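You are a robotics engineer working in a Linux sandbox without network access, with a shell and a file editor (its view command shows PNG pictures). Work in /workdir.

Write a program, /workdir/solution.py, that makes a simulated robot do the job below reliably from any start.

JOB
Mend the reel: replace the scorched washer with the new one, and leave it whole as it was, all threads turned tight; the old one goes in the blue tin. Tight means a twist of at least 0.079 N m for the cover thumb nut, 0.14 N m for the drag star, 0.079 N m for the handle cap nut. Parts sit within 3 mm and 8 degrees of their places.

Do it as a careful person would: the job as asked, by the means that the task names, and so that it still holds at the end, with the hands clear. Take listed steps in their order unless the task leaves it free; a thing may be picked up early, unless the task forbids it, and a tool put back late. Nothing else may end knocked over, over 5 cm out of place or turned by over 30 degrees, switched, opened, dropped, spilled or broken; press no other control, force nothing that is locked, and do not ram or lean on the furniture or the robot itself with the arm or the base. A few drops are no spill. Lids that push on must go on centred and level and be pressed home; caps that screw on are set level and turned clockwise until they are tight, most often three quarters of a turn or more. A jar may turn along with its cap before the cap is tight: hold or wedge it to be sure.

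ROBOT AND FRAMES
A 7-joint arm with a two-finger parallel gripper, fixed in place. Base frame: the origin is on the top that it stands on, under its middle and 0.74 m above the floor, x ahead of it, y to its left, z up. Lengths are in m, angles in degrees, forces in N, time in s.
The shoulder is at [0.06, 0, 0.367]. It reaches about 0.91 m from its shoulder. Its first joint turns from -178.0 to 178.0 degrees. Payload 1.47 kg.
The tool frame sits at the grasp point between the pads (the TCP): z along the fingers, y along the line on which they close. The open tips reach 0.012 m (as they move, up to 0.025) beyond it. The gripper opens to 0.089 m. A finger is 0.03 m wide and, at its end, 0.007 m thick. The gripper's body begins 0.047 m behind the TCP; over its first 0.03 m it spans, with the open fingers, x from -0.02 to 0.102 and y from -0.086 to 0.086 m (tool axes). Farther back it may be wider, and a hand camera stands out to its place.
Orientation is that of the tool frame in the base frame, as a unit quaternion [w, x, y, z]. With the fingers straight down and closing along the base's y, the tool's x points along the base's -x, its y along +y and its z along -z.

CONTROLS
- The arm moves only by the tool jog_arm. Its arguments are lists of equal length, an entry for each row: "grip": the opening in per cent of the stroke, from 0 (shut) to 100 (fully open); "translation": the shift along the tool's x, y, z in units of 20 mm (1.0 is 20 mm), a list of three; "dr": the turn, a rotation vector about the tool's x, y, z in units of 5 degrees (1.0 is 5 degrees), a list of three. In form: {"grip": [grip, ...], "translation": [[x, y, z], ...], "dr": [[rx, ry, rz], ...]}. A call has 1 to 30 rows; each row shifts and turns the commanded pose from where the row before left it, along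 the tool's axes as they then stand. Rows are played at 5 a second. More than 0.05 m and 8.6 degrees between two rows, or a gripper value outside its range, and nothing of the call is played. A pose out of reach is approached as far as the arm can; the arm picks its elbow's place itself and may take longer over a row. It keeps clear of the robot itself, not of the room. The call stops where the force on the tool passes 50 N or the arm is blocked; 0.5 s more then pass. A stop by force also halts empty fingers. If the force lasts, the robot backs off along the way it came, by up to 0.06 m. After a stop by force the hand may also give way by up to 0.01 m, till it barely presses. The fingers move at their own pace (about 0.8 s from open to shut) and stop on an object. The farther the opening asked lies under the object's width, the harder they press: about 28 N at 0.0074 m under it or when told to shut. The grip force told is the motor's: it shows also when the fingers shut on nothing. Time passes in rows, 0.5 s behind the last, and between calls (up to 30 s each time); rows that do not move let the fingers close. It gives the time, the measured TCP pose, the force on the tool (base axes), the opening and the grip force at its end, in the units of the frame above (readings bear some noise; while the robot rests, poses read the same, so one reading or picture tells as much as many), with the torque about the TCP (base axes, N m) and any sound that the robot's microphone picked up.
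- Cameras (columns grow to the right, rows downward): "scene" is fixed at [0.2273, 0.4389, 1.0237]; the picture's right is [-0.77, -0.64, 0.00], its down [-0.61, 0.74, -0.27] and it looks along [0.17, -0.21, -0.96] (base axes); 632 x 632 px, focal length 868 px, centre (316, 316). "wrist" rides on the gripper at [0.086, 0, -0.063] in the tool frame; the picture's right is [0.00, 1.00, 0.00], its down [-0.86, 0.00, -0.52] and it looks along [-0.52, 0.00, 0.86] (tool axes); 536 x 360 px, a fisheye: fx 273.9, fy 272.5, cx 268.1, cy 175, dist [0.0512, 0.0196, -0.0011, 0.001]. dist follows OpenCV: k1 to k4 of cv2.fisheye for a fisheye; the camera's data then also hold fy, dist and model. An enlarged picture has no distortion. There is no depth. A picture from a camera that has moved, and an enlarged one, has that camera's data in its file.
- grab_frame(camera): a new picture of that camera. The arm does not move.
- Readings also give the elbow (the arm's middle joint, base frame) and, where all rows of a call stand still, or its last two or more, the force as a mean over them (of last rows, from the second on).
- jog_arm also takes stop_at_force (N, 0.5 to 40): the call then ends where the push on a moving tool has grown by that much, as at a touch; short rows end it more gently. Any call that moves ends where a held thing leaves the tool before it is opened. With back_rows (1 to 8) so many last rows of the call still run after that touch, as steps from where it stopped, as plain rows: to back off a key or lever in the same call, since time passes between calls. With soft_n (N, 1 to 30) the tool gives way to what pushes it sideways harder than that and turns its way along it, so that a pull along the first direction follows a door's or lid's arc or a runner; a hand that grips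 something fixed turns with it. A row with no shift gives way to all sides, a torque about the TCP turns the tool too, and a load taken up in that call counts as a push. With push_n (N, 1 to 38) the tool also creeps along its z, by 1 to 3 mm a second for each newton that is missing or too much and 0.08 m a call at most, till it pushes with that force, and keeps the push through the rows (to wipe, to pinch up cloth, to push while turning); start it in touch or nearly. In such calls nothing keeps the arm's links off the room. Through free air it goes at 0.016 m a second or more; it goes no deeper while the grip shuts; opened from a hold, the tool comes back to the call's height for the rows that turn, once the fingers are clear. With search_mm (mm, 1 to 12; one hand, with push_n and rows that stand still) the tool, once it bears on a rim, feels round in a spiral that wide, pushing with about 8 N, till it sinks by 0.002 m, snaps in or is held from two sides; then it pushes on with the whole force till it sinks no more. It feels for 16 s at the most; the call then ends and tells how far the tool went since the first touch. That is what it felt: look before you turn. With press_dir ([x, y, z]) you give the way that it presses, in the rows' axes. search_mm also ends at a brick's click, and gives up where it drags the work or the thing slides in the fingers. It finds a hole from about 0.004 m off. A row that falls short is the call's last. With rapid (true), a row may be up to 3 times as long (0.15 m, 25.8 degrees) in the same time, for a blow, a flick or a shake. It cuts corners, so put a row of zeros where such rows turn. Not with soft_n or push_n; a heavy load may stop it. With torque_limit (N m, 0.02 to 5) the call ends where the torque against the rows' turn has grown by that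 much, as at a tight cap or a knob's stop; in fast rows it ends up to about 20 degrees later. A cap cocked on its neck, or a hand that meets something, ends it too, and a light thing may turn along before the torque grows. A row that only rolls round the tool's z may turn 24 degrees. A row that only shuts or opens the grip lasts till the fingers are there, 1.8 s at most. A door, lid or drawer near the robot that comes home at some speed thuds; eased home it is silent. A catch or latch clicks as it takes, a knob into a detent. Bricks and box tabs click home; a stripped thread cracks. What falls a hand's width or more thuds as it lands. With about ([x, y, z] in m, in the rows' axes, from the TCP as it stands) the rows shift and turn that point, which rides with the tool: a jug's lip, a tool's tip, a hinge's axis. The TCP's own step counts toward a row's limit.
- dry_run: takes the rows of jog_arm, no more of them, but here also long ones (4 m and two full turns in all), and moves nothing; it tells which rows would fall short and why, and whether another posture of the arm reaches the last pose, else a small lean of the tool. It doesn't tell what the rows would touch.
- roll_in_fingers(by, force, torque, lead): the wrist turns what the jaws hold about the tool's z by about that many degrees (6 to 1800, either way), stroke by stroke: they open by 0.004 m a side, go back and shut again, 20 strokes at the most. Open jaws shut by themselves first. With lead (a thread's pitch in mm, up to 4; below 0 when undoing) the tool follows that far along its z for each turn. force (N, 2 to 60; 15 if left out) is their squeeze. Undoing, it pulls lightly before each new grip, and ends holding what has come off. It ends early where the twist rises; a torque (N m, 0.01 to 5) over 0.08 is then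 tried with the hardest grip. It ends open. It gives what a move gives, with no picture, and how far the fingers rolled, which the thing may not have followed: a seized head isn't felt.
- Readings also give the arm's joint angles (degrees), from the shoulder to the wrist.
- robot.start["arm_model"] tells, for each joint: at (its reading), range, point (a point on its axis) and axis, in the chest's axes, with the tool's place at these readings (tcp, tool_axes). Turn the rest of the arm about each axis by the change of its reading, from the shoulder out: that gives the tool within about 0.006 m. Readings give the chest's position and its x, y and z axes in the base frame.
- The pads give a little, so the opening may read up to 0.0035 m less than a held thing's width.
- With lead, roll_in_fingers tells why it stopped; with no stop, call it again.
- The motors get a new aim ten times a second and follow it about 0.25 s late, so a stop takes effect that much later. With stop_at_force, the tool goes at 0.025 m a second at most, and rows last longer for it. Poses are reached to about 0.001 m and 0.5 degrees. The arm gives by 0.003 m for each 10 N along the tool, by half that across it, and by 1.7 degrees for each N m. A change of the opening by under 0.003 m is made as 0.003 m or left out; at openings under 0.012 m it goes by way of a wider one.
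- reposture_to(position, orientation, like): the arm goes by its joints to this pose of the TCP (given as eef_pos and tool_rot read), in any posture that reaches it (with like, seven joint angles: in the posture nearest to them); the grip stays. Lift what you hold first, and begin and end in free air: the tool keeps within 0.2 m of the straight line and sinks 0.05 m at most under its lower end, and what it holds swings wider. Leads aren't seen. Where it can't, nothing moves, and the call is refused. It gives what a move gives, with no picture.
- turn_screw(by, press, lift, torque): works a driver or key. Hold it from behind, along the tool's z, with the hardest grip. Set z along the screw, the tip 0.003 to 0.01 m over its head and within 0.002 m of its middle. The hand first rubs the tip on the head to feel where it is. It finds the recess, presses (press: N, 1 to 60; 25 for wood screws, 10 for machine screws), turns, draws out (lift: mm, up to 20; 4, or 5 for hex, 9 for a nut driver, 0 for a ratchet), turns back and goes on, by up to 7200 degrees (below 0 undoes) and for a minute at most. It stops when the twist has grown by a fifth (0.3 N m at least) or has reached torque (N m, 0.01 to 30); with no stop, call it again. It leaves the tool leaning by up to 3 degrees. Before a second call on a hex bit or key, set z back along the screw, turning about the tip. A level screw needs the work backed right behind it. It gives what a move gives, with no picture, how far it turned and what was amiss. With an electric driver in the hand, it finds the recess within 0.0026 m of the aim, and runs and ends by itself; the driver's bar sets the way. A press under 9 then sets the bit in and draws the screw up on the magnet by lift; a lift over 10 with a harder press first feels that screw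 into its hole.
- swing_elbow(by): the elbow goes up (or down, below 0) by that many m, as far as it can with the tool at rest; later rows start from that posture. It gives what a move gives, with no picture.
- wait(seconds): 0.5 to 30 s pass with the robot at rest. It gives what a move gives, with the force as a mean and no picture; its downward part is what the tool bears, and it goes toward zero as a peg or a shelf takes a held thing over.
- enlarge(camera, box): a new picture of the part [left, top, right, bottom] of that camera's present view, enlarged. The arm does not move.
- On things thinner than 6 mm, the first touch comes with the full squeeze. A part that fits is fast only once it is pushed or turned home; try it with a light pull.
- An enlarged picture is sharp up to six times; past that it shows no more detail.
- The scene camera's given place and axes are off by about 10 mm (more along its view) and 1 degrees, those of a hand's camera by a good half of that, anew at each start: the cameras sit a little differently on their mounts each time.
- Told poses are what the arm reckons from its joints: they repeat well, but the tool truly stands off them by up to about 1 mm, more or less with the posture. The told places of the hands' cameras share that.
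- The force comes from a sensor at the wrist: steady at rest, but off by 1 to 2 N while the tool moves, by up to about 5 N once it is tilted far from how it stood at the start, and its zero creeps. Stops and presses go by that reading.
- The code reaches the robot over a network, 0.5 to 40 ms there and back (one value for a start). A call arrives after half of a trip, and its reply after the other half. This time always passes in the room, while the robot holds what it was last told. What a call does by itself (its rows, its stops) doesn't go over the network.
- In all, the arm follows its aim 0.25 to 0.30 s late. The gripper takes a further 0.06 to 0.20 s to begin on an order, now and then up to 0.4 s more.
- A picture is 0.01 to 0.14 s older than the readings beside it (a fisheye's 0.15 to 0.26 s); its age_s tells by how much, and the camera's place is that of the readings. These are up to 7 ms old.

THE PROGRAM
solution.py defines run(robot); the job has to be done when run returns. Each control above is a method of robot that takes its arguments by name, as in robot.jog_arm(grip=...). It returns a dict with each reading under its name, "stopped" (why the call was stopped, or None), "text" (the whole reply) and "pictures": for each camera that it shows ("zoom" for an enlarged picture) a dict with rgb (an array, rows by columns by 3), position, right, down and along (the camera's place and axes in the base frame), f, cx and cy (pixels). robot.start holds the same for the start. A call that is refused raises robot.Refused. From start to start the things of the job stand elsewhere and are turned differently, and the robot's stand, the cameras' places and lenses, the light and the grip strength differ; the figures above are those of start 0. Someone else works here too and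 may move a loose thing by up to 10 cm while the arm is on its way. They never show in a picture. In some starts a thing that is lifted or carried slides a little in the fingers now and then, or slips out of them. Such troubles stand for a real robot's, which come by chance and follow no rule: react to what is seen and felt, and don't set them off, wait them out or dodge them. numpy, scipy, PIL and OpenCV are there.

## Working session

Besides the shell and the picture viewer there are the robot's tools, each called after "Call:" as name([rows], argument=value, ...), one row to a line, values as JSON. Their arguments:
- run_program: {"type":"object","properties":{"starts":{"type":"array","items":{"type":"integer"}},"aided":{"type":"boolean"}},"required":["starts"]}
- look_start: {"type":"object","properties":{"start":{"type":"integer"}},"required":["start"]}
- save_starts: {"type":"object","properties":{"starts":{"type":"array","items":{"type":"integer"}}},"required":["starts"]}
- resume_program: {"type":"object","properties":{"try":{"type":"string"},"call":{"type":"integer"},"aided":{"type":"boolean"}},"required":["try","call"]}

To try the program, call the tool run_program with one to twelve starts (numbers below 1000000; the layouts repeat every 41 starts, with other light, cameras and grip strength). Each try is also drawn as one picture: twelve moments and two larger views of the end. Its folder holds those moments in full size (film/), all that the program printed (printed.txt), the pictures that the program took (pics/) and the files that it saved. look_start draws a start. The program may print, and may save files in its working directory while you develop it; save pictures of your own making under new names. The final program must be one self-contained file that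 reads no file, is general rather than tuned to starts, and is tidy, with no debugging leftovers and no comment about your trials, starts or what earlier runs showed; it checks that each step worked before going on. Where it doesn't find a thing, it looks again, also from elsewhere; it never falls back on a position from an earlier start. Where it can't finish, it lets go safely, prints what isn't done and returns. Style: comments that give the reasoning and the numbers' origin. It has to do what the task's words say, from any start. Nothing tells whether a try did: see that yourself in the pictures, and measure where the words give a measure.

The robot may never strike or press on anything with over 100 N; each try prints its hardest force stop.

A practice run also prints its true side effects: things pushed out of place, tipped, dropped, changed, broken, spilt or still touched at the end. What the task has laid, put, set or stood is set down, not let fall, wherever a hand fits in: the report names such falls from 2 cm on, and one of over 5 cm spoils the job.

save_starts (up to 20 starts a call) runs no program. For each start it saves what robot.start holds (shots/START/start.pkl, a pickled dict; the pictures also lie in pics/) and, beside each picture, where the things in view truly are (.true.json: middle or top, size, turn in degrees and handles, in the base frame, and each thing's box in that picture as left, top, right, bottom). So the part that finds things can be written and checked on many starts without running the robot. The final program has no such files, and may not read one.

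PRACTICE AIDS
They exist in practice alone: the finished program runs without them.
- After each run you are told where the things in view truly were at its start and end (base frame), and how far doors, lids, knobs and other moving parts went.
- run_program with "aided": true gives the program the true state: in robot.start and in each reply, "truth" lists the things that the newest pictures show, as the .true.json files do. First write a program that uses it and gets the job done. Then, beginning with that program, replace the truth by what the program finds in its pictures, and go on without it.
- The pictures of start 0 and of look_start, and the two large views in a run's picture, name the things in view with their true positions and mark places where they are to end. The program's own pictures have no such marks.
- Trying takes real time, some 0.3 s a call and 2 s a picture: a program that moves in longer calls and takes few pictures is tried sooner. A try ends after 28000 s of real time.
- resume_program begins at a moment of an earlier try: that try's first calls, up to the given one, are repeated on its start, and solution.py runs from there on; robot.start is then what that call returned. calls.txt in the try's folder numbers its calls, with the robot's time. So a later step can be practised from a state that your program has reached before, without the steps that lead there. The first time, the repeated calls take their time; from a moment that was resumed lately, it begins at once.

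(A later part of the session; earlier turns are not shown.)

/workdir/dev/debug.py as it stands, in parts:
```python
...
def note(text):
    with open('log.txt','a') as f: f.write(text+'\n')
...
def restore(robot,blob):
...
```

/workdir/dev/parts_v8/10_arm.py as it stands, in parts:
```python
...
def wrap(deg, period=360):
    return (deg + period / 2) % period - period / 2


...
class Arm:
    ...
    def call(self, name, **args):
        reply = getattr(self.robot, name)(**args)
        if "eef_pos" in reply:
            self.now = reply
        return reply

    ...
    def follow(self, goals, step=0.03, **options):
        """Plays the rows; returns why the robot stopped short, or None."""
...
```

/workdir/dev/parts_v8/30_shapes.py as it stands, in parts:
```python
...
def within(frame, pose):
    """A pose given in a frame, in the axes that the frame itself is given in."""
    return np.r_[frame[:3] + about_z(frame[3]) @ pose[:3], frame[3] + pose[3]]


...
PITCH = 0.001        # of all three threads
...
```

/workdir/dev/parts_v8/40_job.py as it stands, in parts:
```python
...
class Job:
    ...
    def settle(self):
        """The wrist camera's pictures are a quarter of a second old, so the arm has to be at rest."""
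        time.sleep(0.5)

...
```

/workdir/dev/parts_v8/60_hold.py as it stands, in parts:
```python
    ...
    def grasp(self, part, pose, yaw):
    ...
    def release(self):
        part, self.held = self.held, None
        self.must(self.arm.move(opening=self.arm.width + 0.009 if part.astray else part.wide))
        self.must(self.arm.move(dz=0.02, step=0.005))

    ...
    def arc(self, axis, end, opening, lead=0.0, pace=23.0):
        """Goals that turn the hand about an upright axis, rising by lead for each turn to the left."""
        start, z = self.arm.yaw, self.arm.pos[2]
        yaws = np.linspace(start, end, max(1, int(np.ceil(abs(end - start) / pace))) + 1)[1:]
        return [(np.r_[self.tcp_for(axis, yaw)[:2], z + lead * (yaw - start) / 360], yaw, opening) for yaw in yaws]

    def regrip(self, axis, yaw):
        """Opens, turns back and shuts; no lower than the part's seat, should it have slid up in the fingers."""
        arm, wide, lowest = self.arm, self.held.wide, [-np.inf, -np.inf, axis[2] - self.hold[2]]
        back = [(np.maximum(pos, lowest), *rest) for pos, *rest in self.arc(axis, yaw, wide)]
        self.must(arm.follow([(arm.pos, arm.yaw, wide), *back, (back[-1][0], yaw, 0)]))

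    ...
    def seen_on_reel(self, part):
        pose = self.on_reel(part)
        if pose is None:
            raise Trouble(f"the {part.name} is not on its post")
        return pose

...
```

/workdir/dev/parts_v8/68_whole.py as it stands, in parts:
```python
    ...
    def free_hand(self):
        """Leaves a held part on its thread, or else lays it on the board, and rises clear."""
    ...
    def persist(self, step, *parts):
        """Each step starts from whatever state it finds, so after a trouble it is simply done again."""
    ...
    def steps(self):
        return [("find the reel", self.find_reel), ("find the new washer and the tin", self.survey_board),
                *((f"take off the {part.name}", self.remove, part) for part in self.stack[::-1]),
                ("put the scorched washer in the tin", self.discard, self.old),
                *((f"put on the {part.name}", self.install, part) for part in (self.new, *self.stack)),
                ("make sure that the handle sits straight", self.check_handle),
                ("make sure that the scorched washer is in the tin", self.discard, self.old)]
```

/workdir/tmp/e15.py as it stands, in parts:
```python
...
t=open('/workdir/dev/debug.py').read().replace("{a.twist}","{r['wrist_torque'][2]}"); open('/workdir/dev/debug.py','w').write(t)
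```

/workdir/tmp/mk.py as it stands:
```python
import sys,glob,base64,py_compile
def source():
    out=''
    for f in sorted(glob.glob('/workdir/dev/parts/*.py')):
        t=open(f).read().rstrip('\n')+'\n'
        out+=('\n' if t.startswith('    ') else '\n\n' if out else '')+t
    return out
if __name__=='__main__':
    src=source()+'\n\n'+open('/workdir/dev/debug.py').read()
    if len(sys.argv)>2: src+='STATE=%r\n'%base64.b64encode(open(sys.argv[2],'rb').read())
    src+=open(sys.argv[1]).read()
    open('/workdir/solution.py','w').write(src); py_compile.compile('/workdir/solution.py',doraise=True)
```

```bash
cd /workdir && grep -n -A32 "^def twist_test" runs/022_start0/solution.py | cut -c1-220; for r in runs/022_start0 runs/022_start16; do echo $r; cut -c1-170 $r/log.txt | grep -v "pinpoint\|^reel\|calib\|seek" | head -70; done
```

```text
1011:def twist_test(job,part,undo,limits):
1012-    arm=job.arm
1013-    pose=job.on_reel(part); period=part.period or 36
1014-    lo,hi=job.sweep(part)
1015-    t,ref=true_turn(job,part.name); note(str(t))
1016-    def grip(near):
1017-        t,ref=true_turn(job,part.name)
1018-        yaw=near+wrap(t['yaw']-near,period) if t else near
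1019-        if job.held is None: job.grasp(part,pose,yaw)
1020-        else:
1021-            back=job.arc(pose,arm.yaw,yaw+0.01,arm.pos[2],job.wide(part))
1022-            arm.follow([(arm.pos,arm.yaw,job.wide(part))]+back+[(*back[-1][:2],job.squeeze(part))])
1023-    shut=job.squeeze(part)
1024-    def go(by,limit,pace):
1025-        y0=arm.yaw; w0=arm.width
1026-        st=arm.follow(job.arc(pose,arm.yaw,arm.yaw+by,arm.pos[2],shut,PITCH,pace),torque_limit=limit)
1027-        txt=arm.now['text']; tz=arm.twist
1028-        t,ref=true_turn(job,part.name)
1029-        note(f"by {by} lim {limit} pace {pace}: {'STOP' if st else 'free'} hand {arm.yaw-y0:.1f} w {w0*1e3:.1f}->{arm.width*1e3:.1f} Tz {tz} ff {arm.now['finger_force']} nut {wrap(t['yaw']-ref['yaw']) if t else None
1030-        return st,'crack' in txt
1031-    mid=job.facing+(0 if part is job.cap else 30)
1032-    for limit in undo:
1033-        grip(mid-18)
1034-        if not go(36,limit,3)[0]: break
1035-    for limit in limits:
1036-        grip(mid+18)
1037-        if go(-40,limit,3)[1]: break
1038-    job.release(0.005); arm.move(np.r_[arm.pos[:2],TRAVEL],step=0.008)
1039-@guarded
1040-def run(robot):
1041-    job=Job(robot); job.find_reel(); job.survey_board(); job.plan_places()
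1042-    twist_test(job,job.cap,(0.04,0.06,0.08,0.1,0.12,0.14,0.2),(0.04,0.04,0.06,0.08,0.1,0.12,0.14,0.16,0.2,0.25,0.3,0.4))
1043-    for part in (job.cap,job.handle):
runs/022_start0
guess 0.67 [  0.484   0.304   0.    224.   ]
mount [-2.806 -3.582  3.91 ] [-0.217  0.026  0.114] reel [   0.484    0.307    0.    -135.03 ] error 0.32
tin 0.93 [ 0.3   -0.116  0.018  0.   ]
washer 0.91 [ 0.17  -0.115  0.03   0.   ]
place cover 0.170 0.000
place drag star 0.265 0.000
place handle 0.030 -0.150
place cover thumb nut -0.030 -0.150
place cover thumb nut -0.070 -0.150
place sleeve 0.215 -0.085
place handle cap nut 0.215 -0.135
{'name': 'handle cap nut', 'centre': [0.465, 0.288, 0.151], 'size': [0.016, 0.015, 0.013], 'yaw': -135.0, 'tilt': 0, 'foot_top_z': [0.144, 0.157]}
  grasp t=55 p=(30.0,-1.9) tip=146.9 e=(-0.0,0.2,-0.2) yaw=-35.9 w=15.2 F=(1.4,0.7,0.0) Tz=0.0 
by 36 lim 0.04 pace 3: STOP hand 1.3 w 15.2->15.2 Tz 0.01 ff 20.9 nut 1.0 reel -135.0 
by 36 lim 0.06 pace 3: free hand 36.0 w 15.2->15.2 Tz -0.02 ff 20.2 nut 37.0 reel -135.0 
Traceback (most recent call last):
  File "solution.py", line 970, in run
    try: f(robot)
         ~^^^^^^^
  File "solution.py", line 1042, in run
    twist_test(job,job.cap,(0.04,0.06,0.08,0.1,0.12,0.14,0.2),(0.04,0.04,0.06,0.08,0.1,0.12,0.14,0.16,0.2,0.25,0.3,0.4))
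    ~~~~~~~~~~^^^^^^^^^^^^^^^^^^^^^^^^^^^^^^^^^^^^^^^^^^^^^^^^^^^^^^^^^^^^^^^^^^^^^^^^^^^^^^^^^^^^^^^^^^^^^^^^^^^^^^^^^^
  File "solution.py", line 1036, in twist_test
    grip(mid+18)
    ~~~~^^^^^^^^
  File "solution.py", line 1022, in grip
    arm.follow([(arm.pos,arm.yaw,job.wide(part))]+back+[(*back[-1][:2],job.squeeze(part))])
                                                          ~~~~^^^^
IndexError: list index out of range

runs/022_start16
guess 0.58 [  0.57   -0.12    0.012 184.   ]
mount [ 6.849  4.116 16.983] [ 0.107 -0.458  0.122] reel [   0.559   -0.125    0.    -179.998] error 0.27
tin 0.90 [  0.222  -0.188   0.018 176.   ]
washer 0.87 [ 0.17  -0.115  0.03   0.   ]
place cover 0.170 0.000
place drag star -0.115 0.000
place handle 0.030 -0.150
place cover thumb nut -0.030 -0.150
place cover thumb nut -0.070 -0.150
place sleeve -0.115 -0.075
place handle cap nut -0.115 -0.125
{'name': 'handle cap nut', 'centre': [0.533, -0.125, 0.151], 'size': [0.016, 0.015, 0.013], 'yaw': 180.0, 'tilt': 0, 'foot_top_z': [0.144, 0.157]}
  grasp t=54 p=(29.6,-2.7) tip=146.7 e=(-0.0,0.1,-0.4) yaw=-36.1 w=15.2 F=(1.7,1.1,0.4) Tz=-0.01 
by 36 lim 0.04 pace 3: STOP hand 0.5 w 15.2->15.2 Tz 0.03 ff 20.1 nut 0.0 reel 180.0 
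by 36 lim 0.06 pace 3: free hand 36.0 w 15.2->15.2 Tz -0.02 ff 20.4 nut 36.0 reel 180.0 
by -40 lim 0.04 pace 3: STOP hand -21.1 w 15.2->15.2 Tz -0.02 ff 20.3 nut 15.0 reel 180.0 
by -40 lim 0.04 pace 3: STOP hand -8.9 w 15.2->15.2 Tz -0.02 ff 19.7 nut 6.0 reel 180.0 
by -40 lim 0.06 pace 3: STOP hand -4.9 w 15.2->15.2 Tz -0.03 ff 19.8 nut 1.0 reel 180.0 
by -40 lim 0.08 pace 3: STOP hand -9.6 w 15.2->15.2 Tz -0.08 ff 18.5 nut -8.0 reel 180.0 
by -40 lim 0.1 pace 3: STOP hand -5.7 w 15.2->15.2 Tz -0.06 ff 20.1 nut -13.0 reel 180.0 
by -40 lim 0.12 pace 3: STOP hand -1.3 w 15.2->15.2 Tz -0.06 ff 22.0 nut -14.0 reel 180.0 
by -40 lim 0.14 pace 3: STOP hand -2.8 w 15.2->15.2 Tz -0.08 ff 20.0 nut -16.0 reel 180.0 
by -40 lim 0.16 pace 3: STOP hand -6.0 w 15.2->15.6 Tz 0.0 ff 17.0 nut -18.0 reel 180.0 
by -40 lim 0.2 pace 3: free hand -40.0 w 15.2->15.2 Tz 0.07 ff 20.3 nut -21.0 reel 179.0 
by -40 lim 0.25 pace 3: free hand -40.0 w 15.2->15.2 Tz 0.1 ff 20.4 nut -22.0 reel 179.0 
by -40 lim 0.3 pace 3: free hand -40.0 w 15.2->15.2 Tz 0.07 ff 20.1 nut -23.0 reel 179.0 
by -40 lim 0.4 pace 3: free hand -40.0 w 15.2->15.2 Tz 0.14 ff 19.8 nut -24.0 reel 179.0 
  grasp t=130 p=(30.0,-2.3) tip=147.3 e=(0.1,0.1,0.3) yaw=-35.9 w=15.9 F=(1.0,0.5,0.2) Tz=0.02 
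  undo 1.0 t=162 p=(30.0,2.4) foot=144.2 e=(0.0,0.0,-0.5) yaw=36.0 w=15.2 F=(-0.6,1.2,0.1) Tz=0.01 
  undo 2.0 t=198 p=(30.0,2.4) foot=145.4 e=(0.0,0.1,-0.3) yaw=36.2 w=15.2 F=(0.2,0.2,-0.1) Tz=-0.01 
  undo 3.0 t=236 p=(30.5,2.2) foot=146.4 e=(0.5,-0.2,-0.3) yaw=36.1 w=15.2 F=(-0.4,0.4,-0.3) Tz=0.01 
  undo 4.0 t=274 p=(30.0,2.5) foot=147.8 e=(0.1,0.2,0.1) yaw=36.1 w=15.2 F=(1.9,2.3,0.5) Tz=-0.02 
  undo 5.0 t=311 p=(29.8,2.0) foot=149.5 e=(-0.1,-0.3,0.8) yaw=36.1 w=15.2 F=(0.4,1.3,2.7) Tz=-0.01 
  pull [1.5, 5.3]
  pull [2.8]
  undo 6.0 t=353 p=(30.0,2.0) foot=150.0 e=(0.0,-0.3,0.3) yaw=36.3 w=15.2 F=(1.2,-0.6,-0.1) Tz=-0.01 
  pull [2.5]
  pull [0.6, 0.4, 0.6, 0.3, 0.3] free
off after 6.2
  lifted None t=368 p=(29.7,1.7) foot=159.9 e=(-0.3,-0.6,0.9) yaw=36.2 w=15.2 F=(-0.3,-0.0,-0.1) Tz=0.0 
  in hand 0.60 0.82 [1.213 0.362 0.    0.   ] 0.89 [-0.134  0.54  -1.432  0.   ]
  set True 0.8 t=376 p=(-110.7,-125.2) foot=18.8 e=(0.3,-0.2,-0.0) yaw=-0.1 w=15.2 F=(-0.3,0.1,0.3) Tz=0.0 
  grasp t=393 p=(26.8,0.1) tip=139.0 e=(-0.1,0.4,0.0) yaw=-0.7 w=14.9 F=(0.1,1.9,-0.1) Tz=0.01 
  lifted None t=395 p=(26.9,-0.7) foot=159.1 e=(0.1,-0.4,0.1) yaw=-0.7 w=14.9 F=(-0.2,-0.0,-0.8) Tz=0.0 
  in hand 0.82 0.82 [0.092 0.229 0.    0.182] 0.75 [-0.166  0.271 -0.381  0.168]
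  set True -0.1 t=402 p=(30.3,-150.0) foot=17.9 e=(0.3,0.0,-0.0) yaw=-0.0 w=14.9 F=(-0.0,0.1,0.1) Tz=0.0 
{'name': 'drag star', 'centre': [0.533, -0.124, 0.129], 'size': [0.056, 0.05, 0.01], 'yaw': 179.0, 'tilt': 0, 'foot_top_z': [0.124, 0.134]}
  grasp t=420 p=(26.7,0.5) tip=127.3 e=(-0.5,0.2,0.4) yaw=-0.1 w=50.0 F=(-1.9,2.2,0.0) Tz=0.0 
by 36 lim 0.08 pace 3: STOP hand 1.2 w 50.0->50.0 Tz 0.17 ff 27.3 nut 1.0 reel 179.0 
by 36 lim 0.12 pace 3: STOP hand 0.8 w 50.0->50.0 Tz 0.14 ff 27.5 nut 2.0 reel 179.0 
by 36 lim 0.16 pace 3: STOP hand 2.0 w 50.0->50.0 Tz 0.12 ff 27.3 nut 4.0 reel -180.0 
by 36 lim 0.2 pace 3: STOP hand 1.8 w 50.0->50.0 Tz 0.09 ff 27.1 nut 8.0 reel 178.0 
by 36 lim 0.25 pace 3: free hand 36.0 w 50.0->50.0 Tz -0.03 ff 27.7 nut 42.0 reel -180.0 
Traceback (most recent call last):
  File "solution.py", line 970, in run
    try: f(robot)
         ~^^^^^^^
  File "solution.py", line 1045, in run
    twist_test(job,job.star,(0.08,0.12,0.16,0.2,0.25,0.3),(0.06,0.06,0.1,0.14,0.18,0.22,0.26,0.3,0.35,0.4,0.5,0.6,0.8))
    ~~~~~~~~~~^^^^^^^^^^^^^^^^^^^^^^^^^^^^^^^^^^^^^^^^^^^^^^^^^^^^^^^^^^^^^^^^^^^^^^^^^^^^^^^^^^^^^^^^^^^^^^^^^^^^^^^^^
  File "solution.py", line 1036, in twist_test
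    grip(mid+18)
    ~~~~^^^^^^^^
  File "solution.py", line 1022, in grip
    arm.follow([(arm.pos,arm.yaw,job.wide(part))]+back+[(*back[-1][:2],job.squeeze(part))])
                                                          ~~~~^^^^
IndexError: list index out of range
```

```bash
cd /workdir && cat > dev/r10.py <<'EOF'
def true_turn(job,part):
    job.settle(); r=job.arm.call('grab_frame',camera='wrist'); T=r['truth']; T=T['things'] if isinstance(T,dict) else T
    p=within(job.reel,part.seat)[:2]
    c=[t for t in T if t['name']==part.name and np.linalg.norm(np.array(t['centre'][:2])-p)<0.015]
    f=[t for t in T if t['name'] in('reel side cover','trolling reel frame')]
    return (c[0]['yaw'] if c else np.nan),(f[0]['yaw'] if f else np.nan)
def test(job,part,sign,limits,tag):
    arm=job.arm; pose=job.seen_on_reel(part); n,f=true_turn(job,part); note(f"MEASURE {tag} {part.name} start {wrap(n-f):.0f}")
    mid=job.facing+(0 if part is job.cap else 30)
    for limit in limits:
        yaw=mid-sign*12; yaw+=wrap(n-yaw,part.period or 36)
        if job.held is None: job.grasp(part,pose,yaw)
        else: job.regrip(pose,yaw+0.02)
        w=arm.width; arm.call('wait',seconds=0.5)
        st=arm.follow(job.arc(pose,yaw+sign*24,0,PITCH,1.0),torque_limit=limit); tz=arm.now['wrist_torque'][2]
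        n,f=true_turn(job,part)
        note(f"MEASURE   sign {sign} lim {limit}: {'STOP' if st else 'free'} hand {arm.yaw-yaw:.1f} w {w*1e3:.1f} Tz {tz} nut {wrap(n-f):.0f} reel {f}")
        if not st: break
    job.release()
@guarded
def run(robot):
    job=restore(robot,STATE); job.free_hand(); a,b=job.nuts
    U=(0.04,0.05,0.06,0.07,0.08,0.09,0.1,0.12); D=(0.05,0.06,0.07,0.08,0.09,0.1,0.11,0.12,0.13,0.15)
    test(job,a,1,U,'factory'); test(job,b,-1,D,'factory')
    for p in (b,a): job.persist(job.remove,p)
    for p in (a,b): job.persist(job.install,p)
    test(job,a,1,U,'mine'); test(job,b,-1,D,'mine')
EOF
python3 tmp/mk.py dev/r10.py runs/049_start82/state_s6.pkl
```

```text
(no output)
```

Call:
resume_program(try="049_start82", call=197, aided=true)

```text
start 82: the program ran to its end; ended at 1085 s after 382 calls; force stops 0; side effects: none; picture: runs/054_start82/film.png
truly, at the start (base frame, m): new washer middle [0.283, 0.269, 0.033], turned -135.0 degrees; reel side cover middle [0.484, 0.307, 0.103], turned -135.0 degrees; drag sleeve middle [0.465, 0.288, 0.112], turned -135.0 degrees; reel handle middle [0.453, 0.276, 0.159], turned -135.0 degrees; cover thumb nut middle [0.475, 0.348, 0.112], turned -135.0 degrees; cover thumb nut middle [0.525, 0.298, 0.112], turned -135.0 degrees; drag star middle [0.465, 0.288, 0.129], turned -135.0 degrees; handle cap nut middle [0.465, 0.288, 0.151], turned -135.0 degrees; tin top [0.191, 0.177, 0.022], turned -135.0 degrees; trolling reel frame middle [0.486, 0.306, 0.086], turned -135.0 degrees; reel leaflet middle [0.641, 0.067, 0.133], turned -146.0 degrees; reel project board middle [0.456, 0.336, 0.018], turned -135.0 degrees; blue tin middle [0.191, 0.177, 0.029], turned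 -135.0 degrees
truly, at the end (base frame, m): new washer middle [0.283, 0.269, 0.033], turned -135.0 degrees; reel side cover middle [0.483, 0.308, 0.102], turned -134.0 degrees; drag sleeve middle [0.424, 0.133, 0.03], turned -133.0 degrees; reel handle middle [0.338, 0.379, 0.039], turned -135.0 degrees; cover thumb nut middle [0.473, 0.348, 0.112], turned -145.0 degrees; cover thumb nut middle [0.524, 0.298, 0.112], turned 0.0 degrees; drag star middle [0.414, 0.43, 0.023], turned 45.0 degrees; handle cap nut middle [0.334, 0.333, 0.025], turned -135.0 degrees; tin top [0.191, 0.177, 0.022], turned -135.0 degrees; trolling reel frame middle [0.485, 0.306, 0.086], turned -135.0 degrees; reel project board middle [0.456, 0.336, 0.018], turned -135.0 degrees; reel leaflet middle [0.641, 0.067, 0.133], turned -146.0 degrees; blue tin middle [0.191, 0.177, 0.029], turned -135.0 degrees
```

```bash
cd /workdir && grep "MEASURE\|TROUBLE\|Error\|do 6\." runs/054_start82/log.txt | cut -c1-150; python3 tmp/final.py
```

```text
MEASURE factory cover thumb nut start 0
MEASURE   sign 1 lim 0.04: STOP hand 0.9 w 15.2 Tz 0.06 nut 1 reel -133.0
MEASURE   sign 1 lim 0.05: STOP hand 0.6 w 15.2 Tz 0.05 nut 1 reel -133.0
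MEASURE   sign 1 lim 0.06: free hand 24.0 w 15.2 Tz 0.0 nut 25 reel -133.0
MEASURE factory cover thumb nut start 0
MEASURE   sign -1 lim 0.05: STOP hand -0.5 w 15.2 Tz 0.06 nut 0 reel -133.0
MEASURE   sign -1 lim 0.06: STOP hand -1.0 w 15.2 Tz -0.02 nut -1 reel -133.0
MEASURE   sign -1 lim 0.07: STOP hand -3.9 w 15.2 Tz 0.06 nut -5 reel -133.0
MEASURE   sign -1 lim 0.08: STOP hand -3.2 w 15.2 Tz -0.05 nut -8 reel -133.0
MEASURE   sign -1 lim 0.09: STOP hand -0.9 w 15.2 Tz -0.05 nut -9 reel -133.0
MEASURE   sign -1 lim 0.1: STOP hand -0.8 w 15.2 Tz -0.04 nut -9 reel -134.0
MEASURE   sign -1 lim 0.11: STOP hand -1.0 w 15.2 Tz -0.01 nut -10 reel -134.0
MEASURE   sign -1 lim 0.12: STOP hand -2.9 w 15.2 Tz -0.03 nut -13 reel -134.0
MEASURE   sign -1 lim 0.13: STOP hand -9.6 w 15.2 Tz 0.01 nut -21 reel -134.0
MEASURE   sign -1 lim 0.15: STOP hand -1.2 w 15.2 Tz -0.07 nut -21 reel -134.0
  undo 6.0 False c=307 t=582 p=(-22.3,36.2) foot=111.1 e=(-0.4,0.6,-0.5) yaw=120.0 w=15.2 F=(-1.2,0.5,-0.8) Tz=0.03 
  undo 6.5 False c=311 t=590 p=(-22.0,35.1) foot=112.6 e=(-0.1,-0.4,0.5) yaw=120.1 w=15.2 F=(0.0,0.4,-0.1) Tz=0.02 
  undo 6.0 False c=360 t=704 p=(-21.7,-36.2) foot=111.9 e=(0.2,-0.0,-0.1) yaw=120.1 w=15.6 F=(0.6,-0.0,0.3) Tz=0.01 
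  do 6.00 False c=416 t=835 p=(-21.8,-35.3) foot=105.3 e=(0.2,0.2,-0.2) yaw=-59.9 w=15.2 F=(0.4,-0.2,0.3) Tz=0.07 
  do 6.06 True c=418 t=840 p=(-21.7,-36.3) foot=106.2 e=(0.0,0.0,0.0) yaw=99.9 w=15.2 F=(0.2,-0.1,0.0) Tz=0.07 
  do 6.07 True c=420 t=843 p=(-22.0,-36.2) foot=106.2 e=(0.0,0.0,0.0) yaw=95.6 w=15.2 F=(0.8,-0.1,2.2) Tz=0.0 
  do 6.00 False c=473 t=966 p=(-22.5,37.5) foot=105.8 e=(-0.4,1.4,0.3) yaw=-60.1 w=15.2 F=(-1.4,2.3,0.2) Tz=0.06 
  do 6.06 True c=475 t=971 p=(-22.3,36.2) foot=106.2 e=(0.0,0.0,0.0) yaw=99.8 w=15.2 F=(0.7,-0.6,0.3) Tz=-0.11 
  do 6.06 True c=477 t=974 p=(-22.0,35.8) foot=106.1 e=(0.0,0.0,0.0) yaw=98.1 w=15.2 F=(0.1,0.1,0.4) Tz=-0.08 
MEASURE mine cover thumb nut start -11
MEASURE   sign 1 lim 0.04: STOP hand 0.7 w 15.2 Tz 0.1 nut -11 reel -134.0
MEASURE   sign 1 lim 0.05: STOP hand 0.2 w 15.2 Tz 0.14 nut -11 reel -134.0
MEASURE   sign 1 lim 0.06: STOP hand -0.1 w 15.2 Tz 0.1 nut -11 reel -134.0
MEASURE   sign 1 lim 0.07: STOP hand 0.0 w 15.2 Tz 0.12 nut -11 reel -134.0
MEASURE   sign 1 lim 0.08: STOP hand 0.3 w 15.2 Tz 0.06 nut -11 reel -134.0
MEASURE   sign 1 lim 0.09: STOP hand 0.3 w 15.2 Tz 0.09 nut -10 reel -134.0
MEASURE   sign 1 lim 0.1: STOP hand 0.0 w 15.2 Tz 0.02 nut -10 reel -134.0
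MEASURE   sign 1 lim 0.12: STOP hand 0.8 w 15.2 Tz 0.15 nut -10 reel -134.0
MEASURE mine cover thumb nut start 134
MEASURE   sign -1 lim 0.05: STOP hand -0.7 w 15.2 Tz -0.05 nut 134 reel -134.0
MEASURE   sign -1 lim 0.06: STOP hand -0.4 w 15.2 Tz -0.02 nut 134 reel -134.0
MEASURE   sign -1 lim 0.07: STOP hand -0.1 w 15.2 Tz -0.08 nut 134 reel -134.0
MEASURE   sign -1 lim 0.08: STOP hand -0.2 w 15.2 Tz -0.08 nut 134 reel -134.0
MEASURE   sign -1 lim 0.09: STOP hand -0.2 w 15.2 Tz -0.09 nut 134 reel -134.0
MEASURE   sign -1 lim 0.1: STOP hand -0.3 w 15.2 Tz -0.08 nut 134 reel -134.0
MEASURE   sign -1 lim 0.11: STOP hand -0.5 w 15.2 Tz -0.02 nut 134 reel -134.0
MEASURE   sign -1 lim 0.12: STOP hand -0.7 w 15.2 Tz -0.06 nut 134 reel -134.0
MEASURE   sign -1 lim 0.13: STOP hand -0.4 w 15.2 Tz -0.06 nut 134 reel -134.0
MEASURE   sign -1 lim 0.15: STOP hand -0.6 w 15.2 Tz -0.08 nut 134 reel -134.0
undefined set()
1924 lines; over 120: []
```

```bash
cd /workdir && python3 - <<'EOF'
import glob,re,collections
res=collections.defaultdict(list)
for f in sorted(glob.glob('runs/04[1-9]_start*/log.txt')+glob.glob('runs/05*_start*/log.txt')):
    step=None; do=[]
    for l in list(open(f))+['== end']:
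        if l.startswith('=='):
            if do and step and 'put on' in step:
                st=[d for d in do if d[1]=='True']
                res[step].append((f.split('/')[1],[(d[0],d[2],d[3],d[4]) for d in st][-4:]))
            step=l.split(' ',2)[-1].strip(); do=[]
        m=re.match(r'  do (\S+) (\S+) .* yaw=(\S+) w=(\S+) .*Tz=(\S+)',l)
        if m: do.append(m.groups())
for k,v in res.items():
    print(k,len(v))
    import numpy as np
    tot=np.array([float(x[1][-1][0]) for x in v if x[1]]); print(' turns',np.percentile(tot,[0,5,25,50,75,95,100]))
    if 'cap' in k:
        for n,s in v: print('  ',n,' '.join(f"{a}/{b}/{d}" for a,b,c,d in s))
    else:
        for n,s in v:
            if s and not 6.04<=float(s[-1][0])<=6.09 and 'nut' in k or 'star' in k and s and not 6.0<=float(s[-1][0])<=6.08: print('  ',n,' '.join(f"{a}/{b}/{c}/{d}" for a,b,c,d in s))
EOF
```

```text
put on the cover thumb nut 62
 turns [6.03   6.04   6.06   6.07   6.08   6.2455 6.46  ]
   041_start79 5.99/-57.7/15.2/-0.07 6.03/74.3/15.2/-0.06
   041_start80 6.45/-40.3/15.2/-0.05 6.46/99.9/15.2/-0.11
   043_start15 6.08/89.5/15.1/0.01 6.10/84.0/15.6/0.0
   043_start20 6.16/64.1/15.0/-0.1 6.16/97.0/15.0/-0.1
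   043_start22 6.00/-59.6/15.2/-0.03 6.03/109.5/15.2/-0.06
   049_start84 6.09/85.8/15.1/-0.13 6.10/84.6/15.1/-0.1
   049_start88 6.07/95.2/15.2/-0.04 6.15/67.0/15.6/0.0 6.25/65.4/15.6/0.02 6.25/100.5/15.6/0.02
   049_start89 6.03/108.1/15.2/0.0 6.25/31.1/15.5/0.04 6.25/101.7/15.5/-0.01
   049_start91 6.11/81.4/15.2/-0.02 6.29/53.4/15.6/0.05 6.29/86.7/15.6/0.02
   049_start92 6.02/111.5/15.1/-0.09 6.03/110.0/15.1/-0.09
put on the drag star 30
 turns [5.99   5.9945 6.     6.01   6.02   6.03   6.04  ]
   041_start78 5.98/-54.6/50.0/-0.2 5.99/62.5/50.0/-0.15
   049_start83 5.98/-54.2/49.9/-0.08 5.99/62.0/49.9/-0.11
put on the handle cap nut 30
 turns [6.03  6.04  6.05  6.065 6.08  6.101 6.25 ]
   041_start70 6.06/14.2/-0.07 6.07/9.4/-0.09
   041_start71 6.03/26.9/-0.03 6.03/24.5/-0.04
   041_start72 6.07/9.8/-0.11 6.08/6.1/-0.08
   041_start73 6.07/11.2/-0.05 6.08/7.9/-0.08
   041_start74 6.07/10.6/-0.07 6.08/8.9/-0.07
   041_start75 6.05/17.0/-0.14 6.06/15.8/0.04
   041_start78 6.07/11.5/-0.08 6.07/9.7/-0.11
   041_start79 6.09/5.3/-0.07 6.09/4.3/-0.07
   041_start80 6.06/14.2/-0.07 6.07/11.9/-0.03
   041_start81 6.05/19.5/-0.1 6.05/18.7/-0.11
   043_start13 6.08/7.6/-0.09 6.08/6.5/-0.06
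   043_start14 6.25/17.5/-0.05 6.25/16.2/-0.11
   043_start16 6.04/21.9/-0.02 6.04/20.6/-0.1
   043_start17 6.07/10.7/-0.07 6.08/8.9/-0.02
   043_start18 6.08/6.2/-0.14 6.08/5.5/-0.17
   043_start20 6.04/21.4/-0.1 6.04/19.8/-0.1
   043_start21 6.07/10.2/-0.06 6.08/6.4/-0.06
   043_start22 6.11/-2.9/-0.05 6.11/31.7/-0.05
   049_start82 6.05/19.0/-0.11 6.05/17.4/-0.07
   049_start83 6.05/17.3/0.0 6.05/16.8/-0.03
   049_start86 6.04/22.1/-0.1 6.04/21.0/-0.07
   049_start87 6.05/18.6/-0.09 6.05/18.1/-0.1
   049_start88 6.06/14.9/-0.05 6.06/14.0/-0.04
   049_start89 6.05/19.8/-0.05 6.05/18.5/-0.11
   049_start90 6.05/19.4/-0.07 6.05/18.0/-0.09
   049_start91 6.07/10.1/-0.01 6.08/8.7/-0.02
   049_start92 5.88/-29.7/0.02 5.98/-29.9/0.01 6.06/-22.4/0.0 6.06/13.3/-0.04
   049_start93 6.07/9.9/-0.11 6.08/8.7/-0.12
   051_start84 6.05/17.3/-0.11 6.06/14.3/-0.12
   053_start82 6.04/21.7/-0.13 6.05/18.5/-0.11
```

```bash
cd /workdir && grep "saved s18" runs/041_start71/log.txt; grep "saved s1[34]\|do 6\|do 5" runs/049_start92/log.txt | head -14 | cut -c1-130; grep "started\|down\|over\|do 0\|do [56]" runs/041_start71/log.txt | tail -14 | cut -c1-140;  python3 - <<'EOF'
s=open('/workdir/dev/r10.py').read()
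head=s[:s.index('@guarded')]
open('/workdir/dev/r11.py','w').write(head+'''@guarded
def run(robot):
    job=restore(robot,STATE); job.free_hand(); part=job.steps()[job._step-1][2]
    test(job,part,-1,(0.05,0.06,0.07,0.08,0.09,0.1,0.11,0.12,0.13,0.15,0.17,0.2),'mine')
''')
EOF
python3 tmp/mk.py dev/r11.py runs/041_start71/state_s18.pkl
```

```text
[saved s18 at call 940]
  undo 5.0 False c=78 t=158 p=(30.0,0.4) foot=148.8 e=(0.1,-1.5,-0.2) yaw=36.6 w=15.1 F=(1.3,-2.0,1.6) Tz=0.02 
  undo 5.2 False c=80 t=162 p=(30.2,0.6) foot=149.1 e=(0.3,-1.2,-0.1) yaw=36.4 w=15.1 F=(1.3,-2.9,1.4) Tz=0.02 
  undo 5.4 False c=82 t=167 p=(30.0,0.3) foot=149.4 e=(0.1,-1.6,-0.0) yaw=36.3 w=15.1 F=(1.3,-2.6,1.2) Tz=0.0 
  undo 5.6 False c=87 t=174 p=(30.0,0.4) foot=149.5 e=(0.1,-1.4,-0.1) yaw=36.3 w=15.1 F=(1.4,-2.8,1.3) Tz=0.01 
  undo 5.8 False c=92 t=181 p=(30.2,0.6) foot=149.9 e=(0.3,-1.2,0.1) yaw=36.3 w=15.1 F=(0.9,-2.8,0.7) Tz=0.01 
  undo 6.0 False c=97 t=188 p=(30.0,0.8) foot=149.9 e=(0.1,-1.0,-0.1) yaw=36.0 w=15.1 F=(0.8,-2.0,1.0) Tz=0.01 
  undo 5.2 False c=155 t=315 p=(27.6,1.1) foot=129.0 e=(-0.0,0.8,0.2) yaw=119.9 w=50.0 F=(1.0,2.2,0.4) Tz=-0.02 
  undo 5.7 False c=157 t=322 p=(27.5,0.9) foot=129.4 e=(-0.1,0.6,0.1) yaw=119.9 w=50.0 F=(0.9,0.3,1.1) Tz=-0.03 
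  undo 6.2 False c=161 t=330 p=(27.5,1.1) foot=129.7 e=(-0.2,0.8,-0.1) yaw=120.1 w=50.0 F=(1.8,0.7,0.7) Tz=0.03 
  undo 6.7 False c=166 t=339 p=(27.4,1.1) foot=130.5 e=(-0.2,0.7,0.2) yaw=119.9 w=50.0 F=(-0.2,1.2,0.2) Tz=0.0 
  undo 5.0 False c=224 t=463 p=(-22.1,36.1) foot=110.7 e=(-0.1,0.6,-0.4) yaw=120.2 w=15.7 F=(-0.2,0.4,0.4) Tz=0.0 
  undo 5.5 False c=226 t=468 p=(-22.1,35.6) foot=111.9 e=(-0.0,0.1,0.3) yaw=120.0 w=15.1 F=(0.4,0.3,0.1) Tz=0.01 
  undo 6.0 False c=231 t=477 p=(-22.1,35.9) foot=112.5 e=(-0.0,0.4,0.4) yaw=120.1 w=15.1 F=(-0.4,1.2,0.3) Tz=0.0 
  undo 5.2 False c=272 t=569 p=(-21.4,-36.6) foot=111.3 e=(0.7,-0.9,-0.1) yaw=120.2 w=15.7 F=(1.3,-2.7,1.4) Tz=-0.01 
  down c=861 t=1869 p=(30.0,2.3) foot=152.3 e=(-0.7,-0.4,0.0) yaw=36.5 w=15.6 F=(-1.1,0.3,1.0) Tz=0.03 
  down c=862 t=1870 p=(30.1,2.4) foot=152.3 e=(-0.6,-0.3,0.0) yaw=36.5 w=15.6 F=(-0.9,0.6,1.3) Tz=0.02 
  down c=866 t=1875 p=(31.4,2.0) foot=149.3 e=(-0.1,-0.7,0.0) yaw=36.5 w=15.6 F=(-0.8,-0.4,0.3) Tz=0.03 
  started c=870 t=1882 p=(29.6,-3.3) foot=148.4 e=(-0.3,-0.8,0.5) yaw=-35.5 w=15.6 F=(-2.2,-1.5,1.0) Tz=0.03 
  do 0.60 False c=874 t=1889 p=(29.3,-3.5) foot=149.4 e=(-0.6,-0.9,1.7) yaw=-35.6 w=15.2 F=(1.2,-1.5,1.3) Tz=0.04 
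  do 0.80 False c=876 t=1893 p=(29.6,-3.6) foot=148.8 e=(-0.3,-1.1,1.3) yaw=-35.8 w=15.2 F=(-0.1,-2.0,1.5) Tz=0.03 
  do 5.00 False c=918 t=1983 p=(29.6,-3.7) foot=143.8 e=(-0.4,-1.2,0.5) yaw=-35.5 w=15.2 F=(1.1,-1.7,0.8) Tz=0.05 
  do 5.20 False c=920 t=1989 p=(29.6,-3.5) foot=143.4 e=(-0.2,-1.0,0.3) yaw=-35.4 w=15.2 F=(-1.5,-2.6,1.0) Tz=0.05 
  do 5.40 False c=922 t=1995 p=(29.8,-3.4) foot=143.3 e=(-0.1,-0.9,0.4) yaw=-35.8 w=15.2 F=(-0.8,-2.0,1.1) Tz=0.05 
  do 5.60 False c=924 t=2001 p=(29.5,-3.4) foot=142.8 e=(-0.3,-0.8,0.1) yaw=-35.8 w=15.2 F=(1.7,-2.1,2.3) Tz=0.03 
  do 5.80 False c=926 t=2007 p=(30.0,-2.9) foot=142.3 e=(0.1,-0.4,-0.2) yaw=-35.4 w=15.2 F=(-0.9,-0.8,0.7) Tz=0.01 
  do 6.00 False c=928 t=2013 p=(29.5,-2.7) foot=142.9 e=(-0.3,-0.2,0.6) yaw=-35.5 w=15.2 F=(-1.7,-0.3,0.9) Tz=0.08 
  do 6.03 True c=930 t=2018 p=(29.4,0.6) foot=142.1 e=(0.0,0.0,0.0) yaw=26.9 w=15.2 F=(-0.6,-0.2,0.5) Tz=-0.03 
  do 6.03 True c=932 t=2020 p=(30.6,0.9) foot=142.3 e=(0.0,0.0,0.0) yaw=24.5 w=15.2 F=(-1.2,-0.2,1.3) Tz=-0.04 
```

Call:
resume_program(try="041_start71", call=940, aided=true)

```text
start 71: the program ran to its end; ended at 2103 s after 62 calls; force stops 0; side effects: none; picture: runs/055_start71/film.png
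truly, at the start (base frame, m): new washer middle [0.269, -0.283, 0.033], turned 135.0 degrees; reel side cover middle [0.308, -0.484, 0.103], turned 135.0 degrees; drag sleeve middle [0.288, -0.465, 0.112], turned 135.0 degrees; reel handle middle [0.277, -0.453, 0.159], turned 135.0 degrees; cover thumb nut middle [0.349, -0.474, 0.112], turned 135.0 degrees; cover thumb nut middle [0.298, -0.525, 0.112], turned 135.0 degrees; drag star middle [0.288, -0.465, 0.129], turned 135.0 degrees; handle cap nut middle [0.288, -0.465, 0.151], turned 135.0 degrees; tin top [0.177, -0.191, 0.022], turned 135.0 degrees; blue tin middle [0.177, -0.191, 0.029], turned 135.0 degrees
truly, at the end (base frame, m): reel side cover middle [0.307, -0.486, 0.103], turned 134.0 degrees; drag sleeve middle [0.288, -0.467, 0.112], turned 133.0 degrees; reel handle middle [0.277, -0.454, 0.159], turned 133.0 degrees; cover thumb nut middle [0.348, -0.477, 0.112], turned 121.0 degrees; cover thumb nut middle [0.297, -0.527, 0.112], turned 126.0 degrees; drag star middle [0.289, -0.466, 0.129], turned -46.0 degrees; handle cap nut middle [0.289, -0.466, 0.151], turned 120.0 degrees; scorched washer middle [0.176, -0.194, 0.025], turned 135.0 degrees; tin top [0.176, -0.192, 0.022], turned 135.0 degrees; trolling reel frame middle [0.306, -0.487, 0.086], turned 134.0 degrees; reel project board middle [0.336, -0.457, 0.018], turned 135.0 degrees; reel leaflet middle [0.175, -0.739, 0.133], turned 144.0 degrees; blue tin middle [0.176, -0.192, 0.029], turned 135.0 degrees
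```

```bash
cd /workdir && grep "MEASURE\|TROUBLE\|Error" runs/055_start71/log.txt | cut -c1-150; grep -B5 -A6 "do 6.0[23] True" runs/049_start92/log.txt | grep "  do\|saved" | cut -c1-130 | head -12
```

```text
MEASURE mine handle cap nut start -11
MEASURE   sign -1 lim 0.05: STOP hand 0.0 w 15.2 Tz -0.01 nut -11 reel 134.0
MEASURE   sign -1 lim 0.06: STOP hand -0.1 w 15.2 Tz 0.01 nut -10 reel 134.0
MEASURE   sign -1 lim 0.07: STOP hand -0.7 w 15.2 Tz -0.04 nut -10 reel 134.0
MEASURE   sign -1 lim 0.08: STOP hand -0.1 w 15.2 Tz -0.01 nut -10 reel 134.0
MEASURE   sign -1 lim 0.09: STOP hand -0.1 w 15.2 Tz 0.0 nut -10 reel 134.0
MEASURE   sign -1 lim 0.1: STOP hand -1.3 w 15.2 Tz -0.03 nut -10 reel 134.0
MEASURE   sign -1 lim 0.11: STOP hand -0.3 w 15.2 Tz 0.03 nut -10 reel 134.0
MEASURE   sign -1 lim 0.12: STOP hand -0.9 w 15.2 Tz 0.01 nut -10 reel 134.0
MEASURE   sign -1 lim 0.13: STOP hand -0.9 w 15.2 Tz 0.01 nut -10 reel 134.0
MEASURE   sign -1 lim 0.15: STOP hand -2.1 w 15.2 Tz 0.03 nut -10 reel 134.0
MEASURE   sign -1 lim 0.17: STOP hand -3.2 w 15.2 Tz 0.01 nut -11 reel 134.0
MEASURE   sign -1 lim 0.2: STOP hand -6.2 w 15.2 Tz 0.01 nut -14 reel 134.0
  do 4.00 False c=522 t=1058 p=(-22.2,36.2) foot=105.9 e=(-0.1,-0.6,0.5) yaw=-59.8 w=15.7 F=(-0.4,0.0,0.5) Tz=-0.01 
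  do 4.50 False c=524 t=1064 p=(-22.2,36.5) foot=105.3 e=(-0.1,-0.3,0.4) yaw=-59.8 w=15.7 F=(0.0,0.3,-0.2) Tz=0.02 
  do 5.00 False c=526 t=1069 p=(-22.1,36.0) foot=105.0 e=(-0.0,-0.7,0.6) yaw=-60.1 w=15.7 F=(3.3,-1.5,0.7) Tz=0.0 
  do 5.50 False c=528 t=1079 p=(-22.5,36.3) foot=103.8 e=(-0.5,-0.4,-0.1) yaw=-59.8 w=15.7 F=(0.3,0.4,0.8) Tz=-0.01 
  do 6.00 False c=530 t=1090 p=(-22.0,35.8) foot=103.3 e=(-0.0,-0.9,-0.1) yaw=-59.7 w=15.7 F=(0.9,-0.5,0.3) Tz=0.05 
  do 6.02 True c=532 t=1095 p=(-22.3,35.8) foot=103.7 e=(0.0,0.0,0.0) yaw=111.5 w=15.1 F=(0.5,0.5,0.8) Tz=-0.09 
  do 6.03 True c=534 t=1097 p=(-22.1,36.5) foot=103.4 e=(0.0,0.0,0.0) yaw=110.0 w=15.1 F=(0.6,-0.2,0.4) Tz=-0.09 
[saved s14 at call 542]
```

```bash
cd /workdir && python3 tmp/final.py && cmp solution.py runs/052_start104/solution.py && echo identical && grep -n -i "note(\|show(\|dropped(\|troubled(\|found(\|open(\|truth\|start [0-9]\|trial\|debug" solution.py
```

```text
undefined set()
1924 lines; over 120: []
identical
```

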